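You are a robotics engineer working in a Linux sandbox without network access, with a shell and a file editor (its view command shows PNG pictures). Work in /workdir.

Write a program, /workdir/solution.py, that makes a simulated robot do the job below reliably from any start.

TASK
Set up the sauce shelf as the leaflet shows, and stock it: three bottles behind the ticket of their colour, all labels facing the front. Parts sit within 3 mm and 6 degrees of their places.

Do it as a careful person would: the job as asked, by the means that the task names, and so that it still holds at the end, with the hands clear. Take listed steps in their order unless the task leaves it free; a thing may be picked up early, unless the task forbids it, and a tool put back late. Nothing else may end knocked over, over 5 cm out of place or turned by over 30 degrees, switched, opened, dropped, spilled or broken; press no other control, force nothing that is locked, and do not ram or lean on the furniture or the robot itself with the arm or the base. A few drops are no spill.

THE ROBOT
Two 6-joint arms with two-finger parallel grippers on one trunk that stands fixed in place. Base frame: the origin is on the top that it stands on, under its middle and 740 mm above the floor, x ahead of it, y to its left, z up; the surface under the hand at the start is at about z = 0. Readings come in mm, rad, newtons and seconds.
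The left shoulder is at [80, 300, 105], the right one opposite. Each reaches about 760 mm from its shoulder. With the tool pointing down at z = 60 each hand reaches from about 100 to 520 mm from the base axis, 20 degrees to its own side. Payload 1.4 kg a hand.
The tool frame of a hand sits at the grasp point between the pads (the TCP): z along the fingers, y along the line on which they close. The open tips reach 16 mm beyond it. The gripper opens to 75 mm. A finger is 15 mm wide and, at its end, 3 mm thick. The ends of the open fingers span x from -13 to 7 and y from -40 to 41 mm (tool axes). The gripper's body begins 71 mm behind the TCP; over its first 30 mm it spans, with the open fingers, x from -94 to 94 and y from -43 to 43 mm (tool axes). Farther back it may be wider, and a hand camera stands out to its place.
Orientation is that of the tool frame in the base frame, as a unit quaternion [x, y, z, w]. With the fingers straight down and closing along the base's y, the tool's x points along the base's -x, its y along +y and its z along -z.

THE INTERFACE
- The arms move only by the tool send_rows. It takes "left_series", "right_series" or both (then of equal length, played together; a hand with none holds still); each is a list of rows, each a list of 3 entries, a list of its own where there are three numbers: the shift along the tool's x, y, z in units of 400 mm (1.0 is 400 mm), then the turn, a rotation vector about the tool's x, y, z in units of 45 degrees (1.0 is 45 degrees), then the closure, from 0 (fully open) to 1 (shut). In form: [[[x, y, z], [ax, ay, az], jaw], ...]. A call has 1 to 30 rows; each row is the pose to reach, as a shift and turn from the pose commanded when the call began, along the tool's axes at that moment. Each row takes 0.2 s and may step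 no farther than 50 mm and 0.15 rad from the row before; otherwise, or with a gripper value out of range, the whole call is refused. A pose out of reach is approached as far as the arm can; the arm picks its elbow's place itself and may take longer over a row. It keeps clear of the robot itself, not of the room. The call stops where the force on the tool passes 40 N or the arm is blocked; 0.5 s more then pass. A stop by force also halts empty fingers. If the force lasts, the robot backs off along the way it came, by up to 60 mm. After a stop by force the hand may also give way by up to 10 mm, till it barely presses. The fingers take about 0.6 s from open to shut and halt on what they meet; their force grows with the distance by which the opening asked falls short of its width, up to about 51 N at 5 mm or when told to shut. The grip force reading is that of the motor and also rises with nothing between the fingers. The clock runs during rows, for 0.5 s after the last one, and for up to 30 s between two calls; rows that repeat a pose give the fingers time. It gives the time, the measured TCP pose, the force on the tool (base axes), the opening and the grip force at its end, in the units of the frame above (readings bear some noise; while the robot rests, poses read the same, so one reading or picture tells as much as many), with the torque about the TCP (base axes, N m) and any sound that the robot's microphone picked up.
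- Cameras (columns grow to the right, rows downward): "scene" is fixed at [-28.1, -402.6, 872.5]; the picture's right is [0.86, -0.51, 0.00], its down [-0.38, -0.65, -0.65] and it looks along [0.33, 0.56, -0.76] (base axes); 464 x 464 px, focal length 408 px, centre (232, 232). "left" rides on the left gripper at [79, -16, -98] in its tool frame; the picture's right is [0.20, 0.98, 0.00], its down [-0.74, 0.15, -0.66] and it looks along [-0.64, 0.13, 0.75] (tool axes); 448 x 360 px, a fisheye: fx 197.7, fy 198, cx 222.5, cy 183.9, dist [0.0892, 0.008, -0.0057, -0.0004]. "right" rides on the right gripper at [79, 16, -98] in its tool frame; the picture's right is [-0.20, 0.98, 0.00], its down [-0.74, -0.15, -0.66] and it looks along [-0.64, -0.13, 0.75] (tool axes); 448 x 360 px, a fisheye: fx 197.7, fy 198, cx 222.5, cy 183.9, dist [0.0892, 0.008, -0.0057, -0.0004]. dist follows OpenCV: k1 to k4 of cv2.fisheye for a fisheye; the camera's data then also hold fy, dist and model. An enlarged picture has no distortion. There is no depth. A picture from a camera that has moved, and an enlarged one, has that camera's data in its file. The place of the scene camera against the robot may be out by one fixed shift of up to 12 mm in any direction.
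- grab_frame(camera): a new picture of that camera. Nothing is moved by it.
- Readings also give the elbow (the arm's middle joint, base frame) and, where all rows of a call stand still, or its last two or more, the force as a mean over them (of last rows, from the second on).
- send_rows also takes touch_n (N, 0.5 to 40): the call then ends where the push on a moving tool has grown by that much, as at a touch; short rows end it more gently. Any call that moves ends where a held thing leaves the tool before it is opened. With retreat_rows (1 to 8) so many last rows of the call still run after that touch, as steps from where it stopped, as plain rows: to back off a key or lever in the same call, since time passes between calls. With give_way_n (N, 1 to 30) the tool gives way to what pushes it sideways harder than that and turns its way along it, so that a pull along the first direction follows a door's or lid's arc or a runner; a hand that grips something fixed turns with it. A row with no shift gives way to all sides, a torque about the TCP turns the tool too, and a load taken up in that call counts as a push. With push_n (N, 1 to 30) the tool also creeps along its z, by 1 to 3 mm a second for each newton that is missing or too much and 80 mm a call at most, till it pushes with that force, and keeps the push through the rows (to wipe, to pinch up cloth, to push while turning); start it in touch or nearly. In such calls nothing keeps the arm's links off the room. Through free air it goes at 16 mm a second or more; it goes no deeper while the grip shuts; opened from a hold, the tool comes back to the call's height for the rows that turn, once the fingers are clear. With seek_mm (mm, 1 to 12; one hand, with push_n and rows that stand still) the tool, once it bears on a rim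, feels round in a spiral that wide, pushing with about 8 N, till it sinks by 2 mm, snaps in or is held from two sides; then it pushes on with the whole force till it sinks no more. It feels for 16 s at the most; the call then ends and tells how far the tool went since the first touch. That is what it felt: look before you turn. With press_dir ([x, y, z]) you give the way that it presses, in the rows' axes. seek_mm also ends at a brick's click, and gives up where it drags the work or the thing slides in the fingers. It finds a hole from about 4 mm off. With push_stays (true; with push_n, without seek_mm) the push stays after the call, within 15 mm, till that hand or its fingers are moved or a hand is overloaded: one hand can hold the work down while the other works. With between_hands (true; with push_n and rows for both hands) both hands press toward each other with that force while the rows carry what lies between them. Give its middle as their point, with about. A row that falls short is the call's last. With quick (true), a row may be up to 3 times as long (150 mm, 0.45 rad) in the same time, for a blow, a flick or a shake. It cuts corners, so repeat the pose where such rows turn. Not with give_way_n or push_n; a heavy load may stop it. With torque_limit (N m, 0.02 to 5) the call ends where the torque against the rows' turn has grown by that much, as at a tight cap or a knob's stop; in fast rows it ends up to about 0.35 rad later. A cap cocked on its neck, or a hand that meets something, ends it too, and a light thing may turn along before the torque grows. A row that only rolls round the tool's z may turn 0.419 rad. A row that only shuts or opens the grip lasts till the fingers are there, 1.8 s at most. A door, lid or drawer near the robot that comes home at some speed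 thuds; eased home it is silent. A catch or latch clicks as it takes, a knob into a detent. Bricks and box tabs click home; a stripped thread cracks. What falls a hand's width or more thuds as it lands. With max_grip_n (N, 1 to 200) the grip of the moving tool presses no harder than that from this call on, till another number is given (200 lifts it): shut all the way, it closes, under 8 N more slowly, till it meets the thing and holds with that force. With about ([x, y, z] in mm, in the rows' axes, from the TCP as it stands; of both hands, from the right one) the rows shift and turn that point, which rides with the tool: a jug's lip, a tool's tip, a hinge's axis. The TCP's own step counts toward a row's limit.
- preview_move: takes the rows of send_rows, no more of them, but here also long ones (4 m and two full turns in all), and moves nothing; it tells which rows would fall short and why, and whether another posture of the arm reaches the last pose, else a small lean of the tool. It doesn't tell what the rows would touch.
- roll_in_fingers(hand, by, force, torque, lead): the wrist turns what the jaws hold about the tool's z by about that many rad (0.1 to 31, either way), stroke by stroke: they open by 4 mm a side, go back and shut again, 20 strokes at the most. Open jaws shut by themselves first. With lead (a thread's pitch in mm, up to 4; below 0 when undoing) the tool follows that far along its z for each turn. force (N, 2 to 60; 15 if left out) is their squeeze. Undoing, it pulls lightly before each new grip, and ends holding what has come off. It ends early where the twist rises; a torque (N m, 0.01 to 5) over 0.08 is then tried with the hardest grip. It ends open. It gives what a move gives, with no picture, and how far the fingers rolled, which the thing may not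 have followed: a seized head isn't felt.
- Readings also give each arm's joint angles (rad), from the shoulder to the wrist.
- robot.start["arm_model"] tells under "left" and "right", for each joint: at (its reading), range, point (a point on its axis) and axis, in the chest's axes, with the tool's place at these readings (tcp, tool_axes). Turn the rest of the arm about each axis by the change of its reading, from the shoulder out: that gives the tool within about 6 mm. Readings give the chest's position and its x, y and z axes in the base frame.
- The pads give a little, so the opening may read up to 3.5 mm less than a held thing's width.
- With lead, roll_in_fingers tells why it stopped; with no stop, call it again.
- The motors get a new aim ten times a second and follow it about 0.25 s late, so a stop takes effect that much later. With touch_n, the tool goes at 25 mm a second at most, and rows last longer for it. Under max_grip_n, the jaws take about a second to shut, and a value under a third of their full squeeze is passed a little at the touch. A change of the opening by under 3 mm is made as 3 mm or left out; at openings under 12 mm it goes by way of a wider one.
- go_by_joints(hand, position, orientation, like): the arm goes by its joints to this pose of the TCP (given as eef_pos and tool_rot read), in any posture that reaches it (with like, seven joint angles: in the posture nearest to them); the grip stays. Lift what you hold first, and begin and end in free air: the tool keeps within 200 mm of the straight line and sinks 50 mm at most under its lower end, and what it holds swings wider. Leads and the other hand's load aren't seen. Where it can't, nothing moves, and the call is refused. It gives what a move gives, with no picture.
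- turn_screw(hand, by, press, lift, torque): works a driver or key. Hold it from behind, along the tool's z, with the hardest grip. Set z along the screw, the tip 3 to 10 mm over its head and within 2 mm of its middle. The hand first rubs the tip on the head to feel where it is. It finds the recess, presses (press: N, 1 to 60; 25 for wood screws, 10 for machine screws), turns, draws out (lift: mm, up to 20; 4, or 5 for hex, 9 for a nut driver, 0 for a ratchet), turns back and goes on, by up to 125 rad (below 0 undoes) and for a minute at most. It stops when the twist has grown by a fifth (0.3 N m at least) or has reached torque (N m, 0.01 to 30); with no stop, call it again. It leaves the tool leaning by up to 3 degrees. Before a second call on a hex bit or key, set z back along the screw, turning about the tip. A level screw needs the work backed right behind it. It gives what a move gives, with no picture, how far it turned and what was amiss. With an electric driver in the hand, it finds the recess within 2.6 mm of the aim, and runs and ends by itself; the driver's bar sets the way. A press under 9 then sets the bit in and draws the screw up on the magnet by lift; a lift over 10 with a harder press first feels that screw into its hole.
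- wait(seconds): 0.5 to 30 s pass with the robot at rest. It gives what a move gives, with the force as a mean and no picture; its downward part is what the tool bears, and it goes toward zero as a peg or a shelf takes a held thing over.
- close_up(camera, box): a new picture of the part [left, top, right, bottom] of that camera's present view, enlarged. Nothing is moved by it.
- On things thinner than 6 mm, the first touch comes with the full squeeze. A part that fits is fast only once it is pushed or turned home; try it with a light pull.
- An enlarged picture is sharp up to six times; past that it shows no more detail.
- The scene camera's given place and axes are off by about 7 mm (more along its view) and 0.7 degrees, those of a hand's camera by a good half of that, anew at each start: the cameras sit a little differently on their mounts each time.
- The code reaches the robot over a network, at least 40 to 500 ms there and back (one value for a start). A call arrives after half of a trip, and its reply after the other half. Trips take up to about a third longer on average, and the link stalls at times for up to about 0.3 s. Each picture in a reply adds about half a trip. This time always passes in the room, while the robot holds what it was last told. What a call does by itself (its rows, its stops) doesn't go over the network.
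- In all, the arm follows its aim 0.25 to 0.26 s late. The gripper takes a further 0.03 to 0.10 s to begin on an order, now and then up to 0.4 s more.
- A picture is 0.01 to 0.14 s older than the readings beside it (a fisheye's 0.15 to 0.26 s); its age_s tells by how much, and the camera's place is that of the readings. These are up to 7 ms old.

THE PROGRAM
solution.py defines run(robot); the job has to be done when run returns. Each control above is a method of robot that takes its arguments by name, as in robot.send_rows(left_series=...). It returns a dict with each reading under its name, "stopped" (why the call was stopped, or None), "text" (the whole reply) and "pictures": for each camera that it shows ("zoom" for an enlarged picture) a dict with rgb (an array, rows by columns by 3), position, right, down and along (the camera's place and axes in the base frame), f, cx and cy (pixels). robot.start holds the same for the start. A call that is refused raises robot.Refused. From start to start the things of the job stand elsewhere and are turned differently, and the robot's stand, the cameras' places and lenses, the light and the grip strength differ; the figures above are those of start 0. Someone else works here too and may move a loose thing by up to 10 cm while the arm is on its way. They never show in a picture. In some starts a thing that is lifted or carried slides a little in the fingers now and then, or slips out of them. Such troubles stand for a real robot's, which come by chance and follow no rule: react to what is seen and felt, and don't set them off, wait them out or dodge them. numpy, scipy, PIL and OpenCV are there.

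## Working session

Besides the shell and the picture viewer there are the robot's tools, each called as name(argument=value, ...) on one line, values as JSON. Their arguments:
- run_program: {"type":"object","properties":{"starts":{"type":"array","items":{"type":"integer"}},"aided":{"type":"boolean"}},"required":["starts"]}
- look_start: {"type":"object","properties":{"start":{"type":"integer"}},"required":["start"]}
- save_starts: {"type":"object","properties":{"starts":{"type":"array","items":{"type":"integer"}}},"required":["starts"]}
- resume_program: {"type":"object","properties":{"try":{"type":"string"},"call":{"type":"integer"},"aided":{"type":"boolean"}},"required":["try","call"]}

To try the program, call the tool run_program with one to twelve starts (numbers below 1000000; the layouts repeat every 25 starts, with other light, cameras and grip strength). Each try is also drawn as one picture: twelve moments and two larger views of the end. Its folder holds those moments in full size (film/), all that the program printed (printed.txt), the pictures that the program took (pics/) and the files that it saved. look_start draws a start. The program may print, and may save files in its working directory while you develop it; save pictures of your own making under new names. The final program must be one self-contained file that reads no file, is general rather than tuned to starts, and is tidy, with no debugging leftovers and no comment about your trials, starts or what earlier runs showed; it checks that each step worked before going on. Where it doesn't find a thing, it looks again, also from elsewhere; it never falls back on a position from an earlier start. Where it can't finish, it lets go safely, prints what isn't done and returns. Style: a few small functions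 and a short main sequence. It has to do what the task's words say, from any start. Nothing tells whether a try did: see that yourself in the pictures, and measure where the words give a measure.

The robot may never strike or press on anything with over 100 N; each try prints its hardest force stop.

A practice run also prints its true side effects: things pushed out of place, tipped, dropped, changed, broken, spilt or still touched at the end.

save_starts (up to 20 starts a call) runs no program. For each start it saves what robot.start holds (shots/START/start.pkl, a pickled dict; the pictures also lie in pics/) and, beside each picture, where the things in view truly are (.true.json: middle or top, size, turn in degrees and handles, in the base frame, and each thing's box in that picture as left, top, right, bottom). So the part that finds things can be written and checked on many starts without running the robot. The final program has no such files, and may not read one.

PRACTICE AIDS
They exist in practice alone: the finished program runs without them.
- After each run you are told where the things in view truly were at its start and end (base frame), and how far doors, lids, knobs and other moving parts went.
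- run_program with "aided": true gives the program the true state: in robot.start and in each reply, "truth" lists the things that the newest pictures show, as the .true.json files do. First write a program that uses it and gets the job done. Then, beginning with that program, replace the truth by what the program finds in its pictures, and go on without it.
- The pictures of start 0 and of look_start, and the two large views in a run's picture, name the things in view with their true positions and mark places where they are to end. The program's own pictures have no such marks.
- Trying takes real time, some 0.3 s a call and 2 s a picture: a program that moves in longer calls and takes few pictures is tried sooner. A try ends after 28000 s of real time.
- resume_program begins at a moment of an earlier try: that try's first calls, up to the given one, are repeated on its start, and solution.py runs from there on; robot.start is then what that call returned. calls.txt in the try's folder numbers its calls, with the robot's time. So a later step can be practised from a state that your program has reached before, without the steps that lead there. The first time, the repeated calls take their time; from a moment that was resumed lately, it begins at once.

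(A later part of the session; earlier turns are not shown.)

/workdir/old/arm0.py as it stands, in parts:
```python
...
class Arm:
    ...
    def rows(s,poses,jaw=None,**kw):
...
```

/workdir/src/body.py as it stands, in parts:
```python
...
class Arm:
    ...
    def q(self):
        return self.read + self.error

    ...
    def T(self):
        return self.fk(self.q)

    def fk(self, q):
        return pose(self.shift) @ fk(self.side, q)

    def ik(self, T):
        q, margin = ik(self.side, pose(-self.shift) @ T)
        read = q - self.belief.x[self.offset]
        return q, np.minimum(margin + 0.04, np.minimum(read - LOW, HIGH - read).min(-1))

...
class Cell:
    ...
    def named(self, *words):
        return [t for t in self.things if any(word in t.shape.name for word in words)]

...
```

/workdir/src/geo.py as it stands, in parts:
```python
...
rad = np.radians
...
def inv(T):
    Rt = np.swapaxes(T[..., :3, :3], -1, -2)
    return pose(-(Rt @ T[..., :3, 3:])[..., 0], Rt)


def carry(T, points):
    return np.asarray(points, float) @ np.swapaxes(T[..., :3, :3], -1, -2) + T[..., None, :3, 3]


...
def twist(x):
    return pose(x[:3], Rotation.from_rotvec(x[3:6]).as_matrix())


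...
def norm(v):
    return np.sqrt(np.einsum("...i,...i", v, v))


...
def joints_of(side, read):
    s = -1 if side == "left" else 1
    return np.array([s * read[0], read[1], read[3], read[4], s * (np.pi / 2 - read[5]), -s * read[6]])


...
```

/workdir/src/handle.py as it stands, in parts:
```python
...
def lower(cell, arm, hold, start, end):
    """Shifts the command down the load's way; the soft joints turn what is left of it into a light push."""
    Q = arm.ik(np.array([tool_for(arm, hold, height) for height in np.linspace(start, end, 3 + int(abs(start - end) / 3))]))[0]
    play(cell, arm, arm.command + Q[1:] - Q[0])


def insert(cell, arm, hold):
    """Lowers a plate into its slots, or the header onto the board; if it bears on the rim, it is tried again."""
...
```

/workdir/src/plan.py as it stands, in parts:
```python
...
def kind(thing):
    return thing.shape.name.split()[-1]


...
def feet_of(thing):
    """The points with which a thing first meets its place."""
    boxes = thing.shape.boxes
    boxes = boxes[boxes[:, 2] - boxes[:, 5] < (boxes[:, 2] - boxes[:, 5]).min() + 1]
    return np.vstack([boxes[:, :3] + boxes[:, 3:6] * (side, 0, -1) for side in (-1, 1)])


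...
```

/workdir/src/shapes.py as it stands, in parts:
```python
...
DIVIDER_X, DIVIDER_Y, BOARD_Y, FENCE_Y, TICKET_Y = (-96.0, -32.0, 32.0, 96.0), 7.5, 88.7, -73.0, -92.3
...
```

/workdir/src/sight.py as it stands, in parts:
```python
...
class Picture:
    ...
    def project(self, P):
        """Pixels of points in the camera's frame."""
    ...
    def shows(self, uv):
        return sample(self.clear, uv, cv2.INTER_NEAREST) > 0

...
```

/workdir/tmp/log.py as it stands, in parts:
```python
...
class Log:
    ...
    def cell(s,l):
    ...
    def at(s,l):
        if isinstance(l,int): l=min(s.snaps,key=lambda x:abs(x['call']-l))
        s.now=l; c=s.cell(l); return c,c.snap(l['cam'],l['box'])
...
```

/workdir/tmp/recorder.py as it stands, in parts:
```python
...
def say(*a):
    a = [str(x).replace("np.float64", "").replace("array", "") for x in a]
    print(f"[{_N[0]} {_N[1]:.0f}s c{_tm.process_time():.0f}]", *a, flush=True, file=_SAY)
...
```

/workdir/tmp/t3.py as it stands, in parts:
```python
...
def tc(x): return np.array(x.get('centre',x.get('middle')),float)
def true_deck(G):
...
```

```bash
cd /workdir && p(){ awk -F'[][ ]' -v a=$2 -v b=$3 '$2>=a && $2<=b' runs/023_start$1/say.txt | sed 's/\[  */[/g; s/  */ /g' | cut -c1-175; }; p 1 398 404 | grep PLAN; p 1 428 582 | grep -E "PLAN|SETB|stood|SITS|HELD|feet|NO" | head -50; python - <<'EOF'
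import sys; sys.path.insert(0,'tmp')
from log import *
G=Log('023_start1')
for n in range(408,413):
    c=G.calls[n]; r=c['reply']; print(n,c['name'],len(c['args'].get('left_series',[])),r['left_eef_pos'],r['left_finger_gap'], [l for l in r['text'].split('\n') if 'sound' in l.lower() or 'thud' in l])
EOF
python tmp/log.py 023_start1 406,413,418,420,422,428,501,504 4 448
```

```text
[401 745s c104] PLAN black bottle [('l', (0.92), ([0., 0., 114.]), 50, 37, ([-39., 66.])), ('l', (0.92), ([0., 0., 114.]), 50, 37, ([-39., 66.]))]
[428 818s c106] locate black bottle NO [(0, 0.0)] [0. -0. -0.] [0. 0. 0.]
[431 821s c107] locate black bottle NO [(0, 0.0)] [-0. 0. 0.] [0. 0. 0.]
[434 827s c107] locate black bottle NO [(62, (0.17))] [0. 0. -0.] [0. 0. 0.]
[437 832s c108] locate black bottle NO [(0, 0.0)] [-0. 0. 0.] [0. 0. 0.]
[441 839s c108] locate black bottle NO [(0, 0.0)] [0. 0. 0.] [0. 0. 0.]
[445 847s c109] locate black bottle NO [(0, 0.0)] [0. 0. 0.] [0. 0. 0.]
[446 852s c125] PLAN yellow bottle [('l', (0.79), ([0., 0., 114.]), 45, 37, ([0., 24.])), ('l', (0.78), ([0., 0., 114.]), 45, 37, ([-39., 66.]))]
[453 883s c126] HELD gap 37.2 [0.7 1. -2. -0.2 0.1 0.1]
[460 897s c128] feet [[-1.2, 1.5, 4.8], [-1.2, 1.2, 4.4]]
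[464 901s c128] feet [[0.7, 1.6, 6.5], [0.7, 1.7, 6.7]]
[468 905s c128] feet [[1.1, 1.2, 4.9], [1.1, 1.3, 5.2]]
[472 911s c128] stood [[1.3, 1.0, -0.4], [1.3, 0.9, -0.4]]
[476 915s c128] locate deck NO [(9, (0.11))] [0. 0. -0.] [0. -0. -0.]
[477 915s c129] SITS yellow bottle [0.7 -0. -0.2 0. -0. -0.1]
[477 915s c132] PLAN black bottle [('r', (0.87), ([0., 0., 114.]), 60, 37, ([0., 140.])), ('r', (0.87), ([0., 0., 114.]), 60, 37, ([-39., 66.]))]
[484 935s c133] HELD gap 37.1 [3.8 -1.6 0. 0.5 0.7 0.1]
[491 949s c133] locate deck NO [(72, (0.45))] [0. 0. 0.] [0. -0. -0.]
[491 949s c134] locate black bottle NO [(29, (0.42)), (30, (0.53))] [0. 0. -0.] [-0. -0. 0.]
[491 949s c134] feet [[12.9, 2.7, 22.4], [12.9, 2.5, 23.4]]
[495 953s c134] locate deck NO [(75, (0.42))] [0. 0. -0.] [0. -0. -0.]
[495 953s c134] locate black bottle NO [(30, (0.41)), (31, (0.5))] [-0. -0. 0.] [0. 0. 0.]
[495 953s c134] feet [[10.6, 5.0, 20.4], [10.6, 4.6, 21.4]]
[499 956s c134] locate deck NO [(69, (0.44))] [0. 0. 0.] [0. 0. 0.]
[499 956s c134] locate black bottle NO [(29, (0.47)), (41, (0.5))] [-0. -0. 0.] [0. 0. 0.]
[499 956s c134] feet [[7.7, 5.1, 20.0], [7.7, 4.8, 20.8]]
[503 963s c134] SETBACK the black bottle did not come down
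[506 967s c134] PLAN black bottle [('r', 1.0, ([-0., 3., 118.]), 61, 37, ([0., 0.])), ('r', (0.81), ([-0., 3., 118.]), 61, 37, ([-39., 66.]))]
[508 970s c134] SETBACK the right arm stopped short (held back)
[511 974s c134] PLAN black bottle [('r', 1.0, ([-0., 3., 118.]), 61, 37, ([0., 0.])), ('r', (0.81), ([-0., 3., 118.]), 61, 37, ([-39., 66.]))]
[513 976s c134] locate deck NO [(171, (0.56)), (171, (0.57))] [0. 0. 0.] [0. 0. -0.]
[515 976s c135] locate black bottle NO [(33, (0.28)), (31, (0.48))] [-0. -0. 0.] [0. -0. -0.]
[517 981s c135] locate deck NO [(74, (0.58))] [0. -0. -0.] [0. 0. -0.]
[517 981s c135] feet [[-3.3, -6.1, 9.3], [-3.3, -4.6, 9.4]]
[521 986s c135] locate deck NO [(87, (0.52))] [0. -0. 0.] [0. -0. -0.]
[521 986s c136] feet [[-4.0, -8.8, 8.0], [-4.0, -7.9, 8.0]]
[525 990s c136] locate deck NO [(92, (0.55))] [-0. 0. -0.] [-0. -0. 0.]
[525 990s c136] locate black bottle NO [(33, (0.52)), (32, (0.53))] [-0. 0. -0.] [0. 0. 0.]
[525 990s c136] feet [[-3.9, -8.7, -1.1], [-3.9, -7.8, -1.1]]
[527 992s c136] SETBACK the right arm stopped short (held back)
[530 997s c136] PLAN black bottle [('r', 1.0, ([-0., -1., 120.]), 59, 37, ([0., 0.])), ('r', (0.87), ([-0., -1., 120.]), 59, 37, ([-39., 66.]))]
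[532 998s c136] locate deck NO [(171, (0.55)), (173, (0.58))] [0. 0. -0.] [-0. 0. 0.]
[533 998s c137] locate deck NO [(172, (0.58)), (168, (0.61))] [0. 0. -0.] [-0. 0. 0.]
[533 998s c137] SETBACK the deck is not where it was
[547 1034s c140] PLAN black bottle [('r', 1.0, ([-0., -1., 120.]), 59, 37, ([0., 0.])), ('r', (0.87), ([-0., -1., 120.]), 59, 37, ([-39., 66.]))]
[552 1047s c141] locate black bottle NO [(31, (0.29)), (33, (0.48))] [0. -0. 0.] [0. 0. 0.]
[554 1052s c141] locate deck NO [(91, (0.39))] [0. 0. 0.] [-0. -0. 0.]
[554 1052s c141] locate black bottle NO [(30, (0.3)), (32, (0.56))] [0. 0. -0.] [-0. 0. -0.]
[554 1052s c141] feet [[-8.7, -14.5, 13.9], [-8.7, -12.8, 13.2]]
[557 1056s c141] SETBACK the right arm stopped short (held back)
[560 1060s c142] PLAN black bottle [('r', 1.0, ([-0., -1., 120.]), 59, 37, ([0., 0.])), ('r', (0.87), ([-0., -1., 120.]), 59, 37, ([-39., 66.]))]
408 send_rows 1 [355.3, 138.2, 145.6] 37.0 []
409 send_rows 4 [355.9, 138.7, 149.2] 37.0 []
410 send_rows 7 [332.3, 132.7, 154.3] 37.0 []
411 send_rows 10 [336.5, 129.7, 197.9] 0.0 []
412 go_by_joints 0 [336.4, 129.6, 197.9] 0.0 []
```

View /workdir/tmp/a.png

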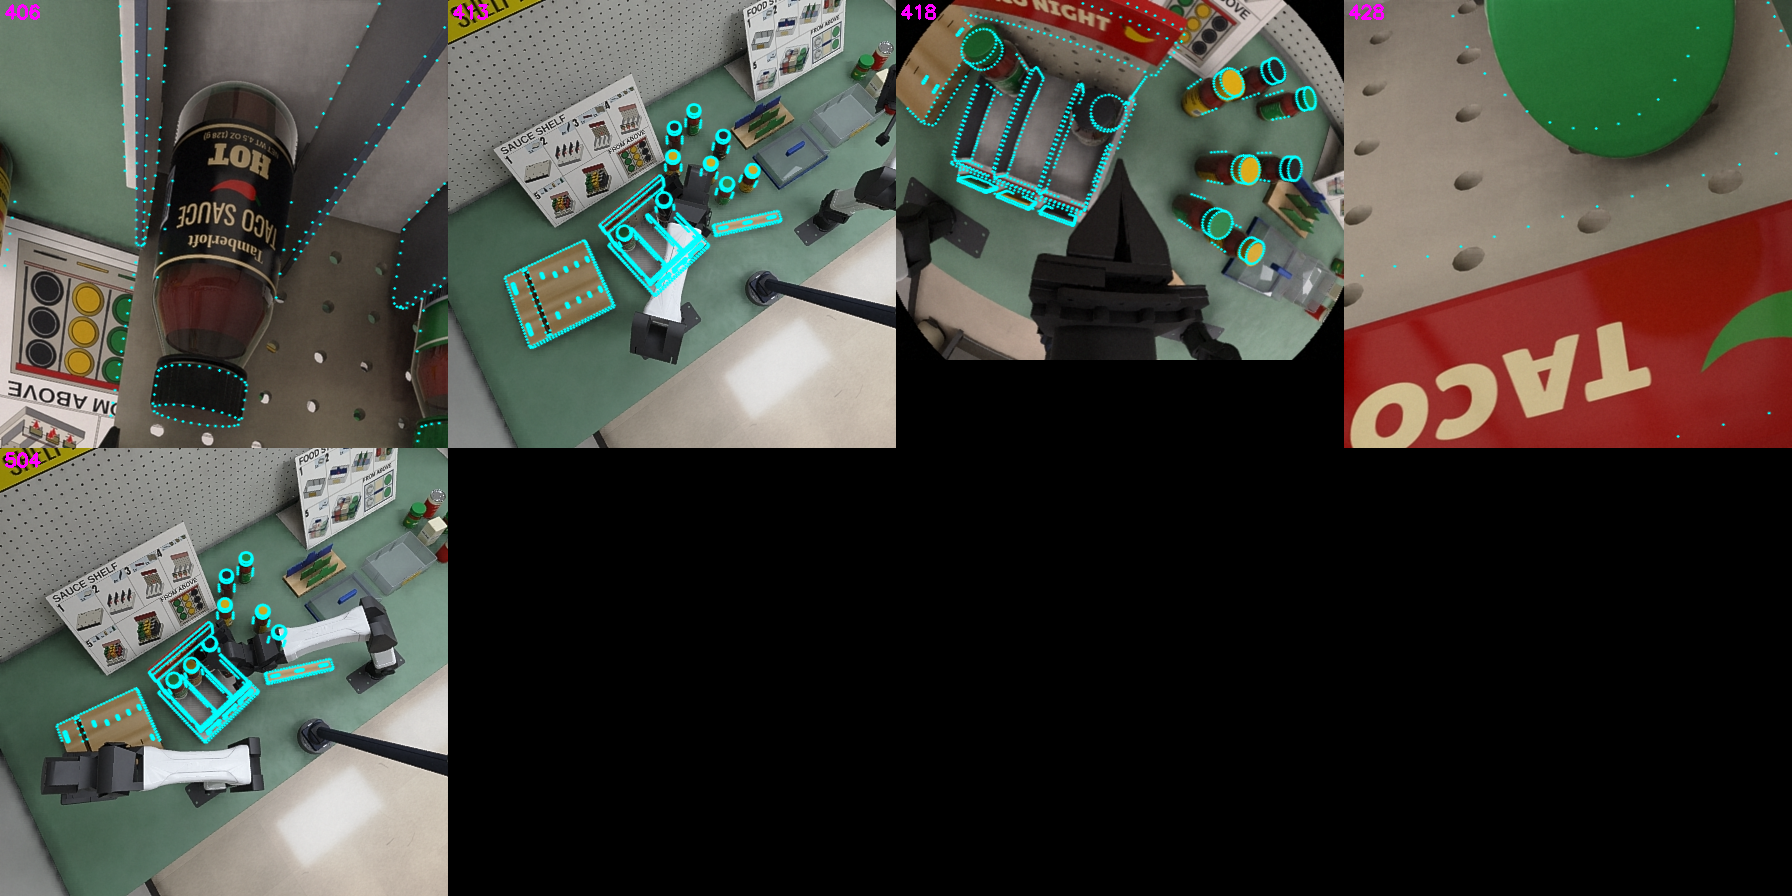

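```bash
cd /workdir
cat > tmp/say.sh <<'EOF'
#!/bin/bash
# say.sh RUN a b [grep]
awk -F'[][ ]' -v a=$2 -v b=$3 '$2>=a && $2<=b' /workdir/runs/$1/say.txt | sed 's/\[  */[/g; s/  */ /g; s/ c[0-9]*\]/]/; s/(\([-0-9.]*\))/\1/g; s/-0\. /0 /g; s/\. / /g; s/\.,/,/g; s/\.\]/]/g; s/, /,/g' | grep -E "${4:-.}" | cut -c1-190
EOF
chmod +x tmp/say.sh; cat > tmp/calls.py <<'EOF'
"""per call: commanded vs read: RUN a b"""
import sys; sys.path.insert(0,'/workdir/tmp')
from log import *
G=Log(sys.argv[1])
for n in range(int(sys.argv[2]),int(sys.argv[3])+1):
    c=G.calls.get(n)
    if not c or c['name'] not in('send_rows','go_by_joints'): continue
    r=c['reply']; s=c['args'].get('hand') or ('left' if 'left_series' in c['args'] else 'right'); rows=c['args'].get(s+'_series',[])
    print(n,s[0],len(rows),'last',(np.array(rows[-1][0])*400).round(0) if rows else '','pos',r[s+'_eef_pos'],'F',r[s+'_wrist_force'],'gap',r[s+'_finger_gap'],'q',joints_of(s,r[s+'_joint angles']).round(2))
EOF
tmp/say.sh 023_start0 365 395 'PLAN|feet|stood|SETB|HELD|NO'; python tmp/calls.py 023_start0 380 387;  tmp/say.sh 023_start0 578 606 'PLAN|feet|stood|SETB|HELD|NO'; python tmp/calls.py 023_start0 596 603; tmp/say.sh 023_start2 728 756 'PLAN|feet|stood|SETB|HELD|NO';python tmp/calls.py 023_start2 747 752
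```

```text
[367 737s] HELD gap 37.0 [1.3 1.1 -0.5 -0.3 0.1 -0.2]
[374 751s] locate deck NO [(97,0.5)] [0 0 0] [0 0 0]
[374 751s] feet [[-3.3,-0.0,11.7],[-3.3,0.1,10.9]]
[378 756s] feet [[-2.5,-2.8,2.3],[-2.5,-2.3,2.5]]
[382 760s] feet [[-0.3,-2.4,-1.0],[-0.3,-2.1,-0.6]]
[386 766s] SETBACK the right arm stopped short (held back)
[389 770s] PLAN black bottle [('r',1.0,([-0,2,114]),51,37,([0,0])),('r',0.66,([-0,2,114]),51,37,([-39,66]))]
[394 778s] locate deck NO [(90,0.56)] [0 0 0] [0 0 0]
[394 778s] feet [[2.1,-6.3,4.5],[2.0,-5.8,5.1]]
380 r 1 last [-5. -2. -2.] pos [348.9, 128.6, 152.1] F [0.0, 2.6, -1.6] gap 37.0 q [ 1.13  0.61  1.06  0.94 -0.69 -0.89]
381 r 1 last [-5. -2. -2.] pos [349.2, 127.8, 152.2] F [0.9, 9.1, 0.9] gap 37.0 q [ 1.13  0.6   1.06  0.94 -0.69 -0.89]
383 r 2 last [-6. -1. -2.] pos [350.0, 125.1, 153.7] F [1.0, 8.9, -0.7] gap 37.0 q [ 1.13  0.6   1.06  0.95 -0.69 -0.89]
384 r 1 last [-4.  1. -2.] pos [349.8, 125.0, 154.5] F [-0.8, 3.8, -2.6] gap 37.0 q [ 1.13  0.6   1.05  0.96 -0.69 -0.89]
385 r 1 last [-4.  2. -2.] pos [349.9, 124.9, 154.9] F [0.1, 4.5, -1.8] gap 37.0 q [ 1.13  0.6   1.05  0.96 -0.69 -0.89]
386 r 0 last  pos [345.8, 124.6, 151.6] F [-0.5, -4.0, -1.6] gap 37.0 q [ 1.13  0.6   1.05  0.97 -0.67 -0.89]
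[580 1206s] HELD gap 37.0 [0.4 -0.1 0.9 -0.5 0.2 0 ]
[587 1220s] feet [[-0.8,0.4,7.6],[-0.8,0.4,7.6]]
[588 1223s] stood [[0.3,2.3,0.6],[0.3,2.4,0.7]]
[593 1228s] PLAN green bottle [('r',0.88,([0,0,114]),60,37,([0,140])),('r',0.48,([0,0,114]),60,37,([-14,66]))]
[600 1251s] HELD gap 36.9 [1.8 0.4 -0.4 -0.3 0.1 0 ]
[602 1254s] SETBACK the right arm stopped short (held back)
[606 1259s] PLAN green bottle [('r',1.0,([-1,1,115]),60,37,([0,0])),('r',0.88,([-1,1,115]),60,37,([0,140])),('l',0.95,([0,0,114]),35,37,([0,140])),('l',0.57,([0,0,114]),35,37,([-14,66]))]
596 r 2 last [7. 4. 6.] pos [568.5, -134.1, 141.4] F [0.8, -1.3, 2.3] gap 52.1 q [0.2  0.38 1.61 0.17 0.43 0.15]
598 r 9 last [-6. -4. 52.] pos [601.7, -107.5, 111.6] F [-6.2, -2.8, -1.1] gap 52.1 q [0.24 0.55 1.48 0.13 0.37 0.12]
599 r 1 last [-1. -1.  1.] pos [603.8, -106.9, 112.7] F [-5.4, -2.2, -0.8] gap 52.1 q [0.25 0.55 1.48 0.12 0.37 0.12]
600 r 1 last [0. 0. 0.] pos [604.8, -106.2, 112.5] F [-3.7, -2.1, 0.3] gap 36.9 q [0.25 0.56 1.47 0.13 0.37 0.12]
601 r 6 last [-43.   4. -21.] pos [605.2, -107.3, 123.4] F [-1.9, 0.2, -4.7] gap 36.9 q [0.24 0.56 1.42 0.18 0.37 0.12]
602 r 0 last  pos [600.2, -109.1, 115.9] F [0.6, 0.0, 0.2] gap 36.9 q [0.24 0.56 1.43 0.21 0.37 0.12]
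[729 1431s] feet [[2.9,0.0,6.3],[2.9,-0.0,6.6]]
[733 1435s] feet [[-1.5,-0.1,7.1],[-1.5,-0.2,6.8]]
[737 1441s] stood [[-4.3,5.2,2.3],[-4.3,5.1,1.2]]
[742 1446s] PLAN green bottle [('l',0.8,([0,0,114]),60,37,([0,24])),('l',0.53,([0,0,114]),60,37,([-14,66]))]
[750 1472s] HELD gap 37.0 [-0.1 -1.8 0 -0.1 -0.1 0.1]
[752 1475s] SETBACK the left arm stopped short (held back)
[755 1479s] PLAN green bottle [('l',1.0,([-0,-0,114]),60,37,([0,0])),('l',0.53,([-0,-0,114]),60,37,([-14,66]))]
748 l 9 last [-7. -0. 48.] pos [592.3, -38.8, 115.2] F [-6.8, 4.1, -1.2] gap 52.2 q [-0.61  0.74  1.17  0.2   0.16  0.04]
749 l 1 last [1. 1. 2.] pos [594.7, -37.8, 113.1] F [-7.2, 4.1, -2.5] gap 52.2 q [-0.6   0.74  1.17  0.2   0.15  0.03]
750 l 1 last [0. 0. 0.] pos [594.7, -37.9, 113.3] F [-3.1, 3.5, -0.5] gap 37.0 q [-0.6   0.74  1.17  0.2   0.15  0.04]
751 l 6 last [-47.  -0. -22.] pos [593.5, -37.8, 123.8] F [-0.4, -0.3, -3.4] gap 37.0 q [-0.6   0.74  1.12  0.26  0.16  0.03]
752 l 0 last  pos [589.1, -34.7, 116.2] F [-2.1, 1.9, -0.8] gap 37.0 q [-0.6   0.75  1.12  0.29  0.16  0.03]
```

View /workdir/start0/pics/000_scene.png

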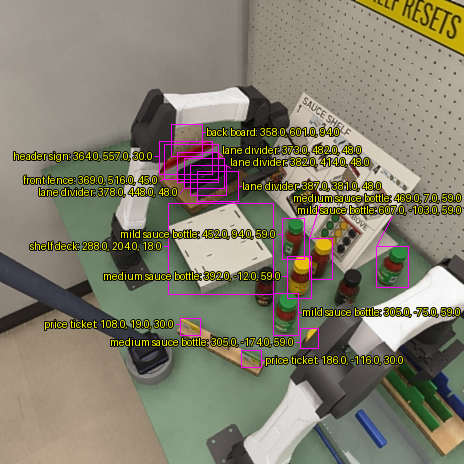

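```bash
cd /workdir && cat > tmp/final.py <<'EOF'
"""true end state in the deck frame, from the truth seen in the log: RUN..."""
import sys; sys.path.insert(0,'/workdir/tmp')
from t3 import *
for run in sys.argv[1:]:
    G=Log(run); D=true_deck(G); print(run, sorted(os.listdir(G.run)) if run==sys.argv[1] else '')
EOF
python tmp/final.py 023_start0; tail -5 runs/023_start0/printed.txt | cut -c1-1500
```

```text
023_start0 ['calls.txt', 'film', 'film.png', 'log.pkl', 'pics', 'printed.txt', 'say.txt', 'solution.py']
Setback: the right arm stopped short (held back)
Setback: the deck is not where it was
Setback: the deck is not where it was
Setback: the deck is not where it was
Setback: the deck is not where it was
```

```bash
cd /workdir && python - <<'EOF'
import re,glob,numpy as np
for s in (0,2,5,14,15):
    L=open(f'runs/023_start{s}/say.txt').read().split('\n'); feet=[]; out=[]
    for l in L:
        if 'PLAN' in l: feet=[]; st=None
        if '] feet' in l: feet.append(np.mean(eval(l.split('feet ')[1]),0))
        if 'stood' in l: st=np.mean(eval(l.split('stood ')[1]),0)
        if 'SITS' in l and 'bottle' in l and feet:
            v=np.array(l.split('[')[-1].strip(']').split(),float)
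            out.append(f"{len(feet)}:{feet[-1].round(0).astype(int)}>{st.round(0).astype(int)}>{v[[0,1,5]].round(0).astype(int)}".replace('[ ','[').replace('  ',' '))
    print(s,*out)
EOF
tmp/say.sh 023_start7 196 335 'PLAN|feet|lower|SETB|HELD|swoop' | head -48
```

```text
0 3:[-1 0 3]>[-2 -1 1]>[-1 -3 0] 1:[0 -1 6]>[1 1 -1]>[1 1 1] 1:[-1 0 4]>[0 1 0]>[-1 0 0] 1:[0 0 6]>[0 3 0]>[0 2 0] 2:[-1 1 1]>[-4 2 0]>[-2 0 0] 3:[1 0 5]>[1 2 0]>[2 3 -1] 1:[1 0 7]>[0 2 0]>[1 3 0] 1:[0 -1 6]>[1 2 1]>[2 2 1] 1:[-1 0 8]>[0 2 1]>[0 3 0] 1:[1 0 7]>[0 1 1]>[0 2 0] 2:[1 0 5]>[0 3 1]>[1 3 1] 2:[0 0 4]>[-5 2 0]>[-4 0 -1] 1:[0 -1 6]>[0 -1 -1]>[0 -1 0]
2 1:[0 1 7]>[0 3 0]>[0 3 0] 1:[0 1 7]>[1 3 0]>[1 3 0] 3:[0 0 4]>[-2 4 1]>[2 -2 1] 3:[-3 0 2]>[-4 6 1]>[0 1 2] 3:[0 -3 0]>[-1 4 0]>[4 2 7] 1:[-1 0 5]>[1 1 -1]>[1 2 0] 1:[0 0 7]>[1 0 0]>[0 0 0] 2:[0 1 3]>[1 1 0]>[1 2 -1] 2:[0 0 5]>[1 0 -1]>[-2 1 -1] 3:[-2 0 7]>[-4 5 2]>[0 3 4] 2:[0 0 5]>[0 4 -1]>[2 3 0] 2:[1 0 5]>[0 2 0]>[0 4 0] 1:[0 0 6]>[2 2 1]>[1 3 0]
5 3:[1 -1 6]>[0 -3 0]>[0 -3 0] 3:[0 -1 5]>[-1 -4 1]>[-1 -4 0] 3:[-1 0 5]>[-1 -1 3]>[-1 -1 0] 3:[1 1 5]>[0 -1 1]>[0 -2 0] 3:[0 0 6]>[1 -1 -1]>[2 -1 0] 2:[1 1 5]>[1 -1 2]>[2 -4 0] 2:[0 0 4]>[0 -2 0]>[0 -2 0] 1:[-1 0 1]>[-1 0 1]>[-1 0 0] 3:[-1 1 6]>[1 -5 0]>[1 -4 0] 1:[-1 1 2]>[-1 -4 0]>[0 -3 0] 2:[0 0 4]>[0 -3 0]>[-1 0 2] 3:[-1 -1 5]>[-1 -3 0]>[-1 -1 0]
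14 1:[0 1 5]>[3 1 -1]>[4 1 0] 1:[0 0 3]>[3 0 -1]>[4 1 0] 3:[-2 1 5]>[4 1 -1]>[5 2 -1] 3:[0 -4 3]>[1 -2 0]>[2 0 0] 3:[0 -2 5]>[2 -2 0]>[2 0 0] 1:[1 1 5]>[2 0 0]>[2 0 0] 1:[0 -1 3]>[2 0 0]>[2 1 0] 2:[0 1 5]>[2 2 0]>[2 2 0] 3:[1 0 5]>[1 1 -1]>[0 1 0] 2:[1 0 5]>[3 -1 0]>[2 -2 0] 2:[-1 0 5]>[2 0 0]>[4 -2 0] 3:[-3 0 5]>[2 0 1]>[3 -2 -4] 2:[0 0 5]>[0 0 -1]>[0 -1 0] 2:[1 -1 4]>[2 0 1]>[4 -2 0] 3:[0 -1 5]>[5 -2 1]>[4 -1 2] 3:[0 -1 5]>[1 0 1]>[2 -1 1]
15 2:[0 1 5]>[1 1 -2]>[1 1 0] 3:[-1 3 5]>[1 2 -2]>[1 2 0] 2:[-1 0 5]>[1 2 0]>[1 2 0] 1:[-1 0 6]>[-1 0 0]>[0 0 0] 1:[1 1 3]>[-2 -1 0]>[4 -2 0]
[200 360s] HELD gap 4.4 [-1.7 -0.5 -0.7 0 0.1 0.3]
[214 386s] HELD gap 4.4 [-1 -0.7 0.2 -0.5 0.1 -0.2]
[224 405s] swoop [[-0.9,0.9,33.4],[-0.9,1.4,32.4]] [1 0 16 -9 -3 -4]
[225 405s] feet [[-0.9,0.9,33.4],[-0.9,1.4,32.4]]
[226 408s] swoop [[1.4,1.6,28.3],[1.4,0.7,27.8]] [2 14 -10 7 2 -2]
[227 410s] swoop [[-1.9,0.9,30.7],[-1.9,1.1,29.6]] [1 14 -6 13 1 -4]
[228 412s] lower 15.0 [[-2.9,1.1,22.5],[-2.9,1.1,19.9]]
[229 415s] swoop [[1.6,3.0,19.0],[1.6,0.4,20.7]] [-1 8 -8 9 18 1]
[230 415s] feet [[1.6,3.0,19.0],[1.6,0.4,20.7]]
[231 418s] swoop [[2.5,1.1,20.2],[2.5,-0.1,21.9]] [1 0 0 -5 20 8]
[232 421s] swoop [[2.8,2.6,22.1],[2.8,0.8,23.2]] [2 8 -20 2 20 8]
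[233 422s] lower 15.0 [[-1.6,1.8,28.0],[-1.6,3.1,26.0]]
[234 425s] swoop [[-3.6,-2.3,41.1],[-3.6,0.7,37.9]] [0 20 -20 16 5 -6]
[235 425s] feet [[-3.6,-2.3,41.1],[-3.6,0.7,37.9]]
[236 428s] swoop [[-0.3,3.0,25.3],[-0.3,1.9,25.6]] [1 10 -3 7 11 -4]
[237 431s] swoop [[-0.5,1.8,32.7],[-0.5,1.2,31.4]] [2 18 -7 14 14 -1]
[238 433s] lower 15.0 [[-2.8,-0.3,28.8],[-2.8,1.1,24.5]]
[239 435s] swoop [[4.3,2.1,25.7],[4.2,1.2,26.3]] [2 20 -17 14 20 -7]
[240 438s] swoop [[-0.3,1.0,31.4],[-0.3,1.7,29.6]] [3 16 -8 20 15 -6]
[241 441s] swoop [[3.7,1.2,24.8],[3.7,0.9,25.2]] [4 18 -16 20 16 -9]
[242 442s] lower 15.0 [[0.5,-1.0,23.0],[0.5,-0.6,21.7]]
[243 445s] swoop [[-1.0,-1.2,25.1],[-1.0,-0.5,25.9]] [7 8 7 -2 7 -6]
[244 445s] feet [[-1.0,-1.2,25.1],[-1.0,-0.5,25.9]]
[245 448s] swoop [[-0.7,0.1,26.2],[-0.7,-1.0,26.8]] [6 19 -9 0 15 -5]
[246 451s] swoop [[-5.9,1.6,27.3],[-5.9,1.4,26.3]] [2 13 -7 13 20 -7]
[247 453s] lower 15.0 [[-10.0,0.5,31.1],[-10.1,2.4,25.8]]
[248 455s] swoop [[0.2,1.5,30.6],[0.2,1.6,29.9]] [4 18 -7 14 18 -7]
[249 458s] swoop [[-0.2,2.2,25.8],[-0.2,2.3,25.6]] [6 14 -3 16 16 -8]
[250 460s] swoop [[-1.7,0.5,26.8],[-1.7,0.8,26.1]] [6 9 -1 20 14 -5]
[251 462s] lower 15.0 [[-3.8,1.4,28.7],[-3.8,2.0,25.6]]
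[252 465s] swoop [[1.4,-0.3,22.7],[1.3,-1.3,24.2]] [4 8 2 9 20 -7]
[253 467s] swoop [[0.4,0.3,28.1],[0.4,0.1,28.2]] [3 10 4 4 20 -12]
[254 470s] swoop [[0.3,0.0,28.5],[0.2,-0.8,27.9]] [3 20 -12 17 20 -7]
[255 472s] lower 15.0 [[-1.6,-3.1,23.1],[-1.6,-2.3,20.7]]
[256 475s] swoop [[0.6,-0.1,26.6],[0.6,-0.0,26.2]] [0 18 -13 20 20 -5]
[257 477s] swoop [[3.6,0.2,25.6],[3.6,0.4,26.5]] [0 16 -3 5 20 -9]
[258 479s] lower 15.0 [[-0.4,-1.4,26.2],[-0.4,0.2,23.7]]
[259 482s] swoop [[3.2,1.3,26.4],[3.2,0.9,25.9]] [2 20 -20 20 20 -10]
[260 482s] feet [[3.2,1.3,26.4],[3.2,0.9,25.9]]
[261 485s] swoop [[0.9,0.6,29.7],[0.9,0.8,28.6]] [3 16 -11 20 18 -10]
[262 487s] swoop [[2.6,-0.2,26.3],[2.6,-0.3,26.7]] [2 14 -5 13 20 -14]
[263 489s] lower 15.0 [[-0.7,-1.1,24.5],[-0.7,-0.9,22.4]]
[264 492s] swoop [[-1.6,0.8,26.0],[-1.6,0.2,26.1]] [3 19 -15 18 20 -9]
[265 493s] lower 15.0 [[-2.7,-0.8,25.3],[-2.7,-0.5,23.5]]
[266 496s] swoop [[-3.0,1.5,26.8],[-3.0,0.6,26.7]] [3 16 -11 19 20 -8]
[267 498s] swoop [[-3.1,0.6,25.3],[-3.1,0.5,25.4]] [4 8 1 15 20 -9]
[268 501s] swoop [[-1.5,-1.6,26.1],[-1.5,-1.2,26.5]] [4 10 -1 11 17 -11]
[269 503s] lower 15.0 [[-2.9,-2.0,23.9],[-2.9,-1.7,22.7]]
```

```bash
cd /workdir && grep PLAN runs/023_start7/say.txt | sed -n 5,11p | sed 's/\[  */[/g; s/  */ /g; s/(\([-0-9.]*\))/\1/g; s/\.,/,/g; s/\.\]/]/g; s/, /,/g' | cut -c1-220; cat > tmp/v3.py <<'EOF'
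"""joint commands vs reads for a run of calls: RUN side a b"""
import sys; sys.path.insert(0,'/workdir/tmp')
from log import *
G=Log(sys.argv[1]); s=sys.argv[2]; a,b=int(sys.argv[3]),int(sys.argv[4])
S=[l for l in G.L if 'state' in l and l['call']<a][-1]; cmd=S['state']['arms'][s]['command']
for n in range(S['call']+1,b+1):
    c=G.calls[n]
    if c['name']!='send_rows' or s+'_series' not in c['args']: continue
    rows=c['args'][s+'_series']; T=fk(s,cmd); Q=np.array([ik(s,T@twist(np.r_[np.array(r[0])*400,np.array(r[1])*rad(45)]))[0] for r in rows]); cmd=Q[-1]
    read=joints_of(s,c['reply'][s+'_joint angles'])
    if n==a: ref=read; print(ref.round(2))
    if n>=a: print(n,len(rows),'top',((Q[min(2,len(Q)-1)]-Q[-1])*1000).round().astype(int),'cmd',((cmd-ref)*1000).round().astype(int),'read',((read-ref)*1000).round().astype(int),'lag',((cmd-read)*1000).round().astype(int),c['reply'][s+'_wrist_force'])
EOF
python tmp/v3.py 023_start7 right 224 242; python tmp/log.py 023_start7 221,225,230,332 4 448
```

```text
[193 346s c39] PLAN board [('l',0.66,([0,0,140]),60,5,([-2,35])),('l',0.87,([0,0,140]),60,5,([0,0])),('r',0.57,([85,0,120]),80,5,([0,0])),('r',0.26,([85,0,120]),80,5,([-4,35]))]
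[334 647s c46] PLAN board [('r',1.0,([85,-0,119]),80,5,([0,0])),('r',0.27,([85,-0,119]),80,5,([-4,35]))]
[456 916s c52] PLAN board [('r',1.0,([85,-0,119]),80,5,([0,0])),('r',0.1,([85,-0,119]),80,5,([-2,35]))]
[578 1179s c56] PLAN board [('r',1.0,([85,-0,123]),80,5,([0,0])),('r',0.11,([85,-0,123]),80,5,([-2,35]))]
[699 1444s c62] PLAN board [('r',1.0,([84,0,119]),80,5,([0,0])),('r',0.57,([84,0,119]),80,5,([0,0])),('l',0.44,([-85,0,95]),10,5,([0,0])),('l',0.43,([-85,0,95]),10,5,([-2,35]))]
[744 1527s c66] PLAN header [('l',0.98,([0,0,49]),20,12,([0,76])),('l',0.99,([0,0,49]),20,12,([0,0])),('r',0.55,([90,0,36]),90,12,([0,0])),('r',0.54,([90,0,36]),90,12,([-16,64]))]
[786 1621s c71] PLAN header [('r',1.0,([91,0,34]),90,12,([0,0])),('r',0.54,([91,0,34]),90,12,([-16,64]))]
[ 0.88  0.96  0.77 -0.    0.67  0.26]
224 10 top [ 23 -67  84 -36 -39  64] cmd [ -3  -1  -2 -31   9 -10] read [0 0 0 0 0 0] lag [ -3  -1  -2 -31   9 -10] [-6.2, -7.3, -3.5]
226 10 top [ 23 -67  69 -27 -36  68] cmd [ -2  -1  14 -40   6 -13] read [  0 -14  42 -25  -8  -5] lag [ -2  13 -28 -15  14  -8] [-4.7, -5.9, -2.4]
227 10 top [ 22 -81  95 -43 -41  66] cmd [ -1  14 -12 -24  11 -11] read [  2   1  12 -14  -3  -2] lag [ -3  13 -24 -10  14  -9] [-6.0, -5.3, -2.1]
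228 7 top [ 18 -65  93 -34 -28  54] cmd [ -34  126 -172   35   62 -109] read [ -28  106 -147   40   44 -100] lag [ -6  20 -25  -5  18  -9] [-4.7, -4.0, -1.3]
229 10 top [ 23 -81  90 -48 -40  67] cmd [ -1  14  -7 -17  10 -12] read [  4   7  19  -4 -21  -7] lag [ -5   7 -26 -13  31  -5] [-6.8, -7.6, -3.2]
231 10 top [ 25 -75  93 -45 -57  63] cmd [ -3   9  -9 -21  27  -7] read [ 0 10  8  6 -8 -9] lag [ -3  -1 -17 -27  35   2] [-7.0, -7.5, -4.1]
232 10 top [ 22 -67  84 -31 -59  56] cmd [  0   1   0 -34  29   0] read [  2  -6  38 -14 -15  -2] lag [ -2   7 -38 -20  44   2] [-6.6, -6.3, -3.1]
233 4 top [  3 -12  15  -4  -5   9] cmd [-16  60 -85  -4  54 -49] read [-14  47 -58  13  27 -35] lag [ -2  13 -27 -17  27 -14] [-4.7, -5.6, -2.8]
234 10 top [ 22 -74 104 -38 -59  56] cmd [  0   9 -21 -28  29   0] read [  4 -13  22 -21  11  12] lag [ -4  22 -43  -7  18 -12] [-6.3, -6.0, -2.2]
236 10 top [ 23 -87 104 -51 -44  70] cmd [ -1  21 -21 -14  14 -14] read [  2  12   0   1 -10  -4] lag [ -3   9 -21 -15  24 -10] [-10.9, -12.7, -3.7]
237 10 top [ 22 -77  87 -43 -50  68] cmd [  0  11  -4 -22  20 -12] read [  2  -6  21 -14  -7  -5] lag [ -2  17 -25  -8  27  -7] [-4.1, -3.4, -0.8]
238 7 top [ 20 -73 104 -38 -32  61] cmd [ -38  135 -182   44   78 -122] read [ -33  106 -154   38   60 -108] lag [ -5  29 -28   6  18 -14] [-11.5, -12.4, -2.1]
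239 10 top [ 22 -83  89 -49 -53  65] cmd [ -2   5  17 -26  26  -8] read [  0 -18  52 -18  -8   5] lag [ -2  23 -35  -8  34 -13] [-2.2, -2.3, -0.8]
240 10 top [ 22 -85  99 -49 -59  71] cmd [ -2   7   7 -26  31 -14] read [ -1  -7  33 -27   4  -2] lag [ -1  14 -26   1  27 -12] [-6.2, -7.3, -3.0]
241 10 top [ 21 -81  90 -55 -54  70] cmd [ -1   3  16 -20  26 -13] read [ -1 -14  50 -21  -3   2] lag [  0  17 -34   1  29 -15] [-4.8, -6.9, -2.1]
242 5 top [  7 -28  39 -13 -12  22] cmd [-22  76 -88  18  58 -74] read [-19  54 -60  15  32 -65] lag [ -3  22 -28   3  26  -9] [-6.0, -6.9, -2.1]
```

View /workdir/tmp/a.png

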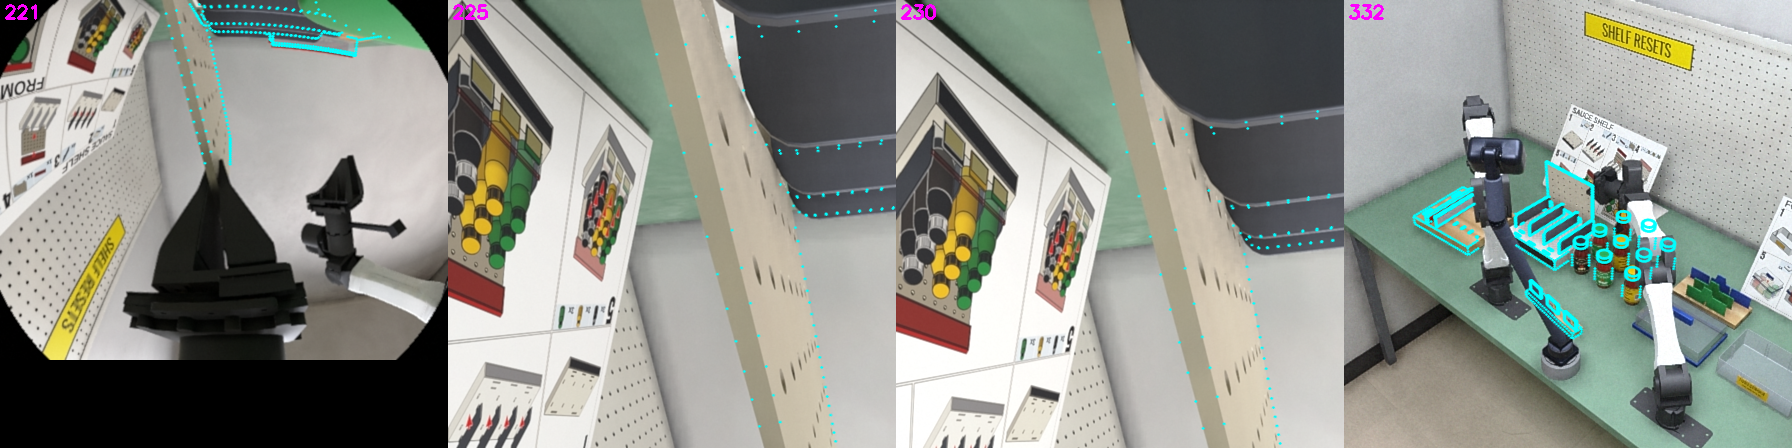

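```bash
cd /workdir && cat > tmp/v4.py <<'EOF'
"""per insertion: bend, lean, view of feet, swoops"""
import sys,re; sys.path.insert(0,'/workdir/tmp')
from log import *
rows=[]
for run in sys.argv[1:]:
    G=Log(run); L=open(G.run+'/say.txt').read().split('\n'); n=0; first=None; low=0
    for l in L:
        if not l.startswith('['): continue
        call=int(l[1:].split()[0])
        if 'swoop' in l: n+=1; first=first or call
        if '] lower' in l and '-2.0' not in l.split('[[')[0]: low+=1
        if first and ('SITS' in l or 'SETBACK' in l):
            s=next(s for s in G.snaps if s['call']>first); c=G.cell(s); arm=c.arms[s['cam']]; t=arm.held
            if t is not None:
                P=carry(inv(arm.camera.T)@t.T,feet_of(t)); uv=c.lenses[arm.side].project(P); ang=np.degrees(np.arccos(P[:,2]/norm(P))); g=inv(t.on_parent)
                rows.append((kind(t),n,f"{run[4:]:8s}{kind(t):8s}{arm.side[0]} bend {arm.q[2]-0.24:.2f} at {g[[0,2],3].round().astype(int)} lean {np.degrees(np.arccos(-g[2,2])):.0f} seen {int(c.lenses[arm.side].shows(uv).sum())}/{len(uv)} swoops {n} lowers {low} {'FAIL' if 'SETB' in l else ''} {l.split('[')[-1][:-1].split()[3] if 'SITS' in l else ''}"))
            n=0; first=None; low=0
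for k in ('divider','fence','ticket'):
    print(k,sorted(r[1] for r in rows if r[0]==k))
for r in sorted(rows):
    if r[0] in('board','header') or r[1]>6: print(r[2])
EOF
python tmp/v4.py 023_start{0,1,2,5,7,14,15}
```

```text
divider [1, 2, 2, 2, 2, 2, 2, 2, 2, 2, 2, 3, 3, 3, 3, 3, 3, 3, 3, 3, 3, 4, 5, 5, 6, 6, 6, 7]
fence [1, 1, 2, 3, 3, 6]
ticket [1, 2, 2, 2, 2, 2, 2, 2, 2, 2, 3, 3, 3, 3, 3, 3, 4, 5, 5, 6, 8, 33]
start1  board   l bend 1.31 at [ -3 120] lean 40 seen 2/4 swoops 2 lowers 1  0.1
start0  board   l bend 1.34 at [ -2 118] lean 30 seen 3/4 swoops 3 lowers 1  -0.6
start14 board   l bend 1.49 at [ -1 117] lean 30 seen 2/4 swoops 3 lowers 1  0.
start15 board   l bend 1.69 at [  0 121] lean 40 seen 2/4 swoops 3 lowers 1  -0.
start2  board   l bend 1.01 at [ -1 120] lean 40 seen 2/4 swoops 3 lowers 1  0.3
start7  board   l bend 0.80 at [-83  96] lean 10 seen 2/4 swoops 12 lowers 5  -0.4
start5  board   l bend 1.43 at [ 28 102] lean 9 seen 3/4 swoops 21 lowers 7  -0.1
start7  board   r bend 0.54 at [ 85 119] lean 80 seen 2/4 swoops 72 lowers 27 FAIL 
start7  board   r bend 0.53 at [ 85 119] lean 80 seen 2/4 swoops 73 lowers 27 FAIL 
start7  board   r bend 0.55 at [ 85 123] lean 80 seen 2/4 swoops 78 lowers 27 FAIL 
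start7  board   r bend 0.63 at [ 85 119] lean 80 seen 2/4 swoops 79 lowers 27 FAIL 
start2  divider l bend 1.42 at [-1 39] lean 10 seen 4/4 swoops 7 lowers 3  -0.1
start14 header  l bend 1.18 at [ 0 49] lean 30 seen 1/2 swoops 2 lowers 1  0.3
start15 header  l bend 1.22 at [-92  48] lean 29 seen 1/2 swoops 2 lowers 1  -0.3
start1  header  l bend 1.22 at [-2 50] lean 60 seen 2/2 swoops 3 lowers 1  -1.6
start0  header  r bend 1.23 at [62 43] lean 70 seen 2/2 swoops 7 lowers 3  0.1
start2  header  r bend 0.66 at [59 19] lean 69 seen 2/2 swoops 13 lowers 5  -0.
start5  header  r bend 1.97 at [-59  42] lean 100 seen 2/2 swoops 14 lowers 5  -0.1
start7  header  r bend 0.51 at [91 34] lean 89 seen 2/2 swoops 81 lowers 27 FAIL 
start1  ticket  l bend 2.17 at [ 0 26] lean 20 seen 2/2 swoops 8 lowers 5  -0.
start2  ticket  r bend 0.68 at [ 0 26] lean 30 seen 2/2 swoops 33 lowers 16  -0.2
```

```bash
cd /workdir && cat > tmp/v5.py <<'EOF'
"""true y of board and header in the deck frame along a run"""
import sys; sys.path.insert(0,'/workdir/tmp')
from t3 import *
for run in sys.argv[1:]:
    G=Log(run); D=true_deck(G); out=[]; last=None
    for l in G.snaps:
        v={x['name'][:1]:at(inv(D),tc(x)) for x in l['truth'] or [] if x['name'] in('back board','header sign')}
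        v={k:p for k,p in v.items() if abs(p[1]-BOARD_Y)<12 and abs(p[0])<8 and abs(p[2]-(99 if k=='b' else 197))<2}
        if 'h' in v:
            c=G.cell(l); h=c.named('header')[0]; bel=at(inv(c.deck.T)@h.T,(0,0,25))[1]-BOARD_Y
            if last is None or abs(v['h'][1]-last)>1.5: out.append(f"{l['call']}({l['by'][-3][:9]}) {v['h'][1]-BOARD_Y:.1f}/{bel:.1f}"); last=v['h'][1]
    print(run,*out,'| end belief',round(bel,1))
EOF
python tmp/v5.py 023_start{0,1,2,5,14,15}; for s in 1 2 14; do grep -E "SITS (header|fence)|REVIEW (board|header)" runs/023_start$s/say.txt | tr -s ' ' | tr '\n' ';'; echo; done; tmp/say.sh 023_start3 1 58; python tmp/log.py 023_start3 1-58 4 448
```

```text
023_start0 251(w) 1.8/3.0 255(put_down) -0.2/0.5 374(w) 4.8/0.4 407(put_down) 0.8/0.4 442(w) 2.8/0.4 447(put_down) -1.2/0.4 | end belief 1.7
023_start1 227(w) -2.6/-1.7 231(put_down) 0.5/-3.0 460(w) 6.6/-1.2 509(do_step) 1.5/-1.2 517(w) 7.6/-1.2 | end belief -1.2
023_start2 287(w) 0.8/-0.1 554(w) 5.8/1.5 | end belief -0.8
023_start5 307(w) -0.2/-1.8 481(w) 4.0/-2.0 | end belief 3.4
023_start14 239(put_down) 0.3/0.0 430(w) 6.3/0.9 | end belief 6.2
023_start15 222(w) 0.5/-0.6 437(w) 3.5/-0.7 440(w) 1.5/-0.7 | end belief -0.7
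[232 413s c37] SITS header [ 0.1 0.4 -0. -1.6 -0.1 0.1];[253 448s c40] SITS fence [ 0.2 0.5 0.1 -0.3 -0.1 -0.1];
[292 563s c41] SITS header [-0.1 -0. 0.1 -0. -0.1 0.2];[315 604s c43] SITS fence [ 0.1 0.6 0.1 0.1 -0.1 0. ];[820 1592s c180] REVIEW board [-0.4 89.4 34.8 0.5 -0.1 -0.3];[820 1592s c180] REVIEW header [ 0.1 -0.1 135.9 0.1 -0. 0.2];
[240 409s c37] SITS header [ 0.1 0. -0. 0.3 0.1 0. ];[272 464s c46] SITS fence [0.2 0.3 0.1 0.1 0. 0. ];[766 1231s c188] REVIEW board [-0.5 89.1 36. -1.5 0.1 0.2];[766 1231s c188] REVIEW header [ -0.2 0.3 136.7 -3.1 -0.2 0.3];
[28 50s] locate deck ok [(239,0.99)] [-14 15.5 0 ] [0.3 4.2 -2.3]
[30 56s] locate deck ok [(252,0.98)] [-11.4 -1.1 0.3] [-0.2 0.3 0 ]
[32 60s] locate deck ok [(300,0.95)] [-1.9 1.4 1.9] [0.1 0.2 0.1]
[34 65s] locate deck ok [(247,1.0)] [-0.2 -0.5 -0.2] [0.1 -0.1 0.2]
[37 75s] locate deck ok [(259,0.96)] [-1.1 0.1 -0.2] [0.1 0.2 0 ]
[39 78s] locate deck ok [(307,0.99)] [-1.1 2.1 0.7] [0.3 0.2 0 ]
[41 84s] locate deck ok [(321,0.76)] [-0.5 1.3 0.8] [0.1 0 0.1]
[43 90s] locate rack NO [(641,0.58)] [0 0 0] [0 0 -0]
[46 102s] locate rack NO [(725,0.58)] [0 0 0] [0 0 0]
[49 112s] locate rack NO [(637,0.47)] [0 0 0] [0 0 -0]
[52 122s] locate rack NO [(639,0.33)] [0 0 -0] [0 0 0]
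[55 133s] locate rack NO [(668,0.28)] [0 0 0] [0 0 -0]
[57 137s] locate rack NO [(703,0.3)] [0 0 0] [0 0 -0]
[57 137s] CRASH Traceback (most recent call last):
[58 137s] END deck [377.7 270.4 0 ] -175.6
[58 137s] END rack [304 622 0] 35.0
[58 137s] END holder [0 0 -900] 0.0
[58 137s] END divider [368.2 530.3 31 ] 35.0
[58 137s] END divider [348.7 558.1 31 ] 35.0
[58 137s] END divider [329.2 586 31 ] 35.0
[58 137s] END divider [309.7 613.8 31 ] 35.0
[58 137s] END fence [289.9 642.1 31 ] 35.0
[58 137s] END header [266.4 675.7 5 ] 35.0
[58 137s] END board [241.2 711.7 31 ] 35.0
[58 137s] END ticket [-78 0 -881] 0.0
[58 137s] END ticket [0 0 -881] 0.0
[58 137s] END ticket [78 0 -881] 0.0
```

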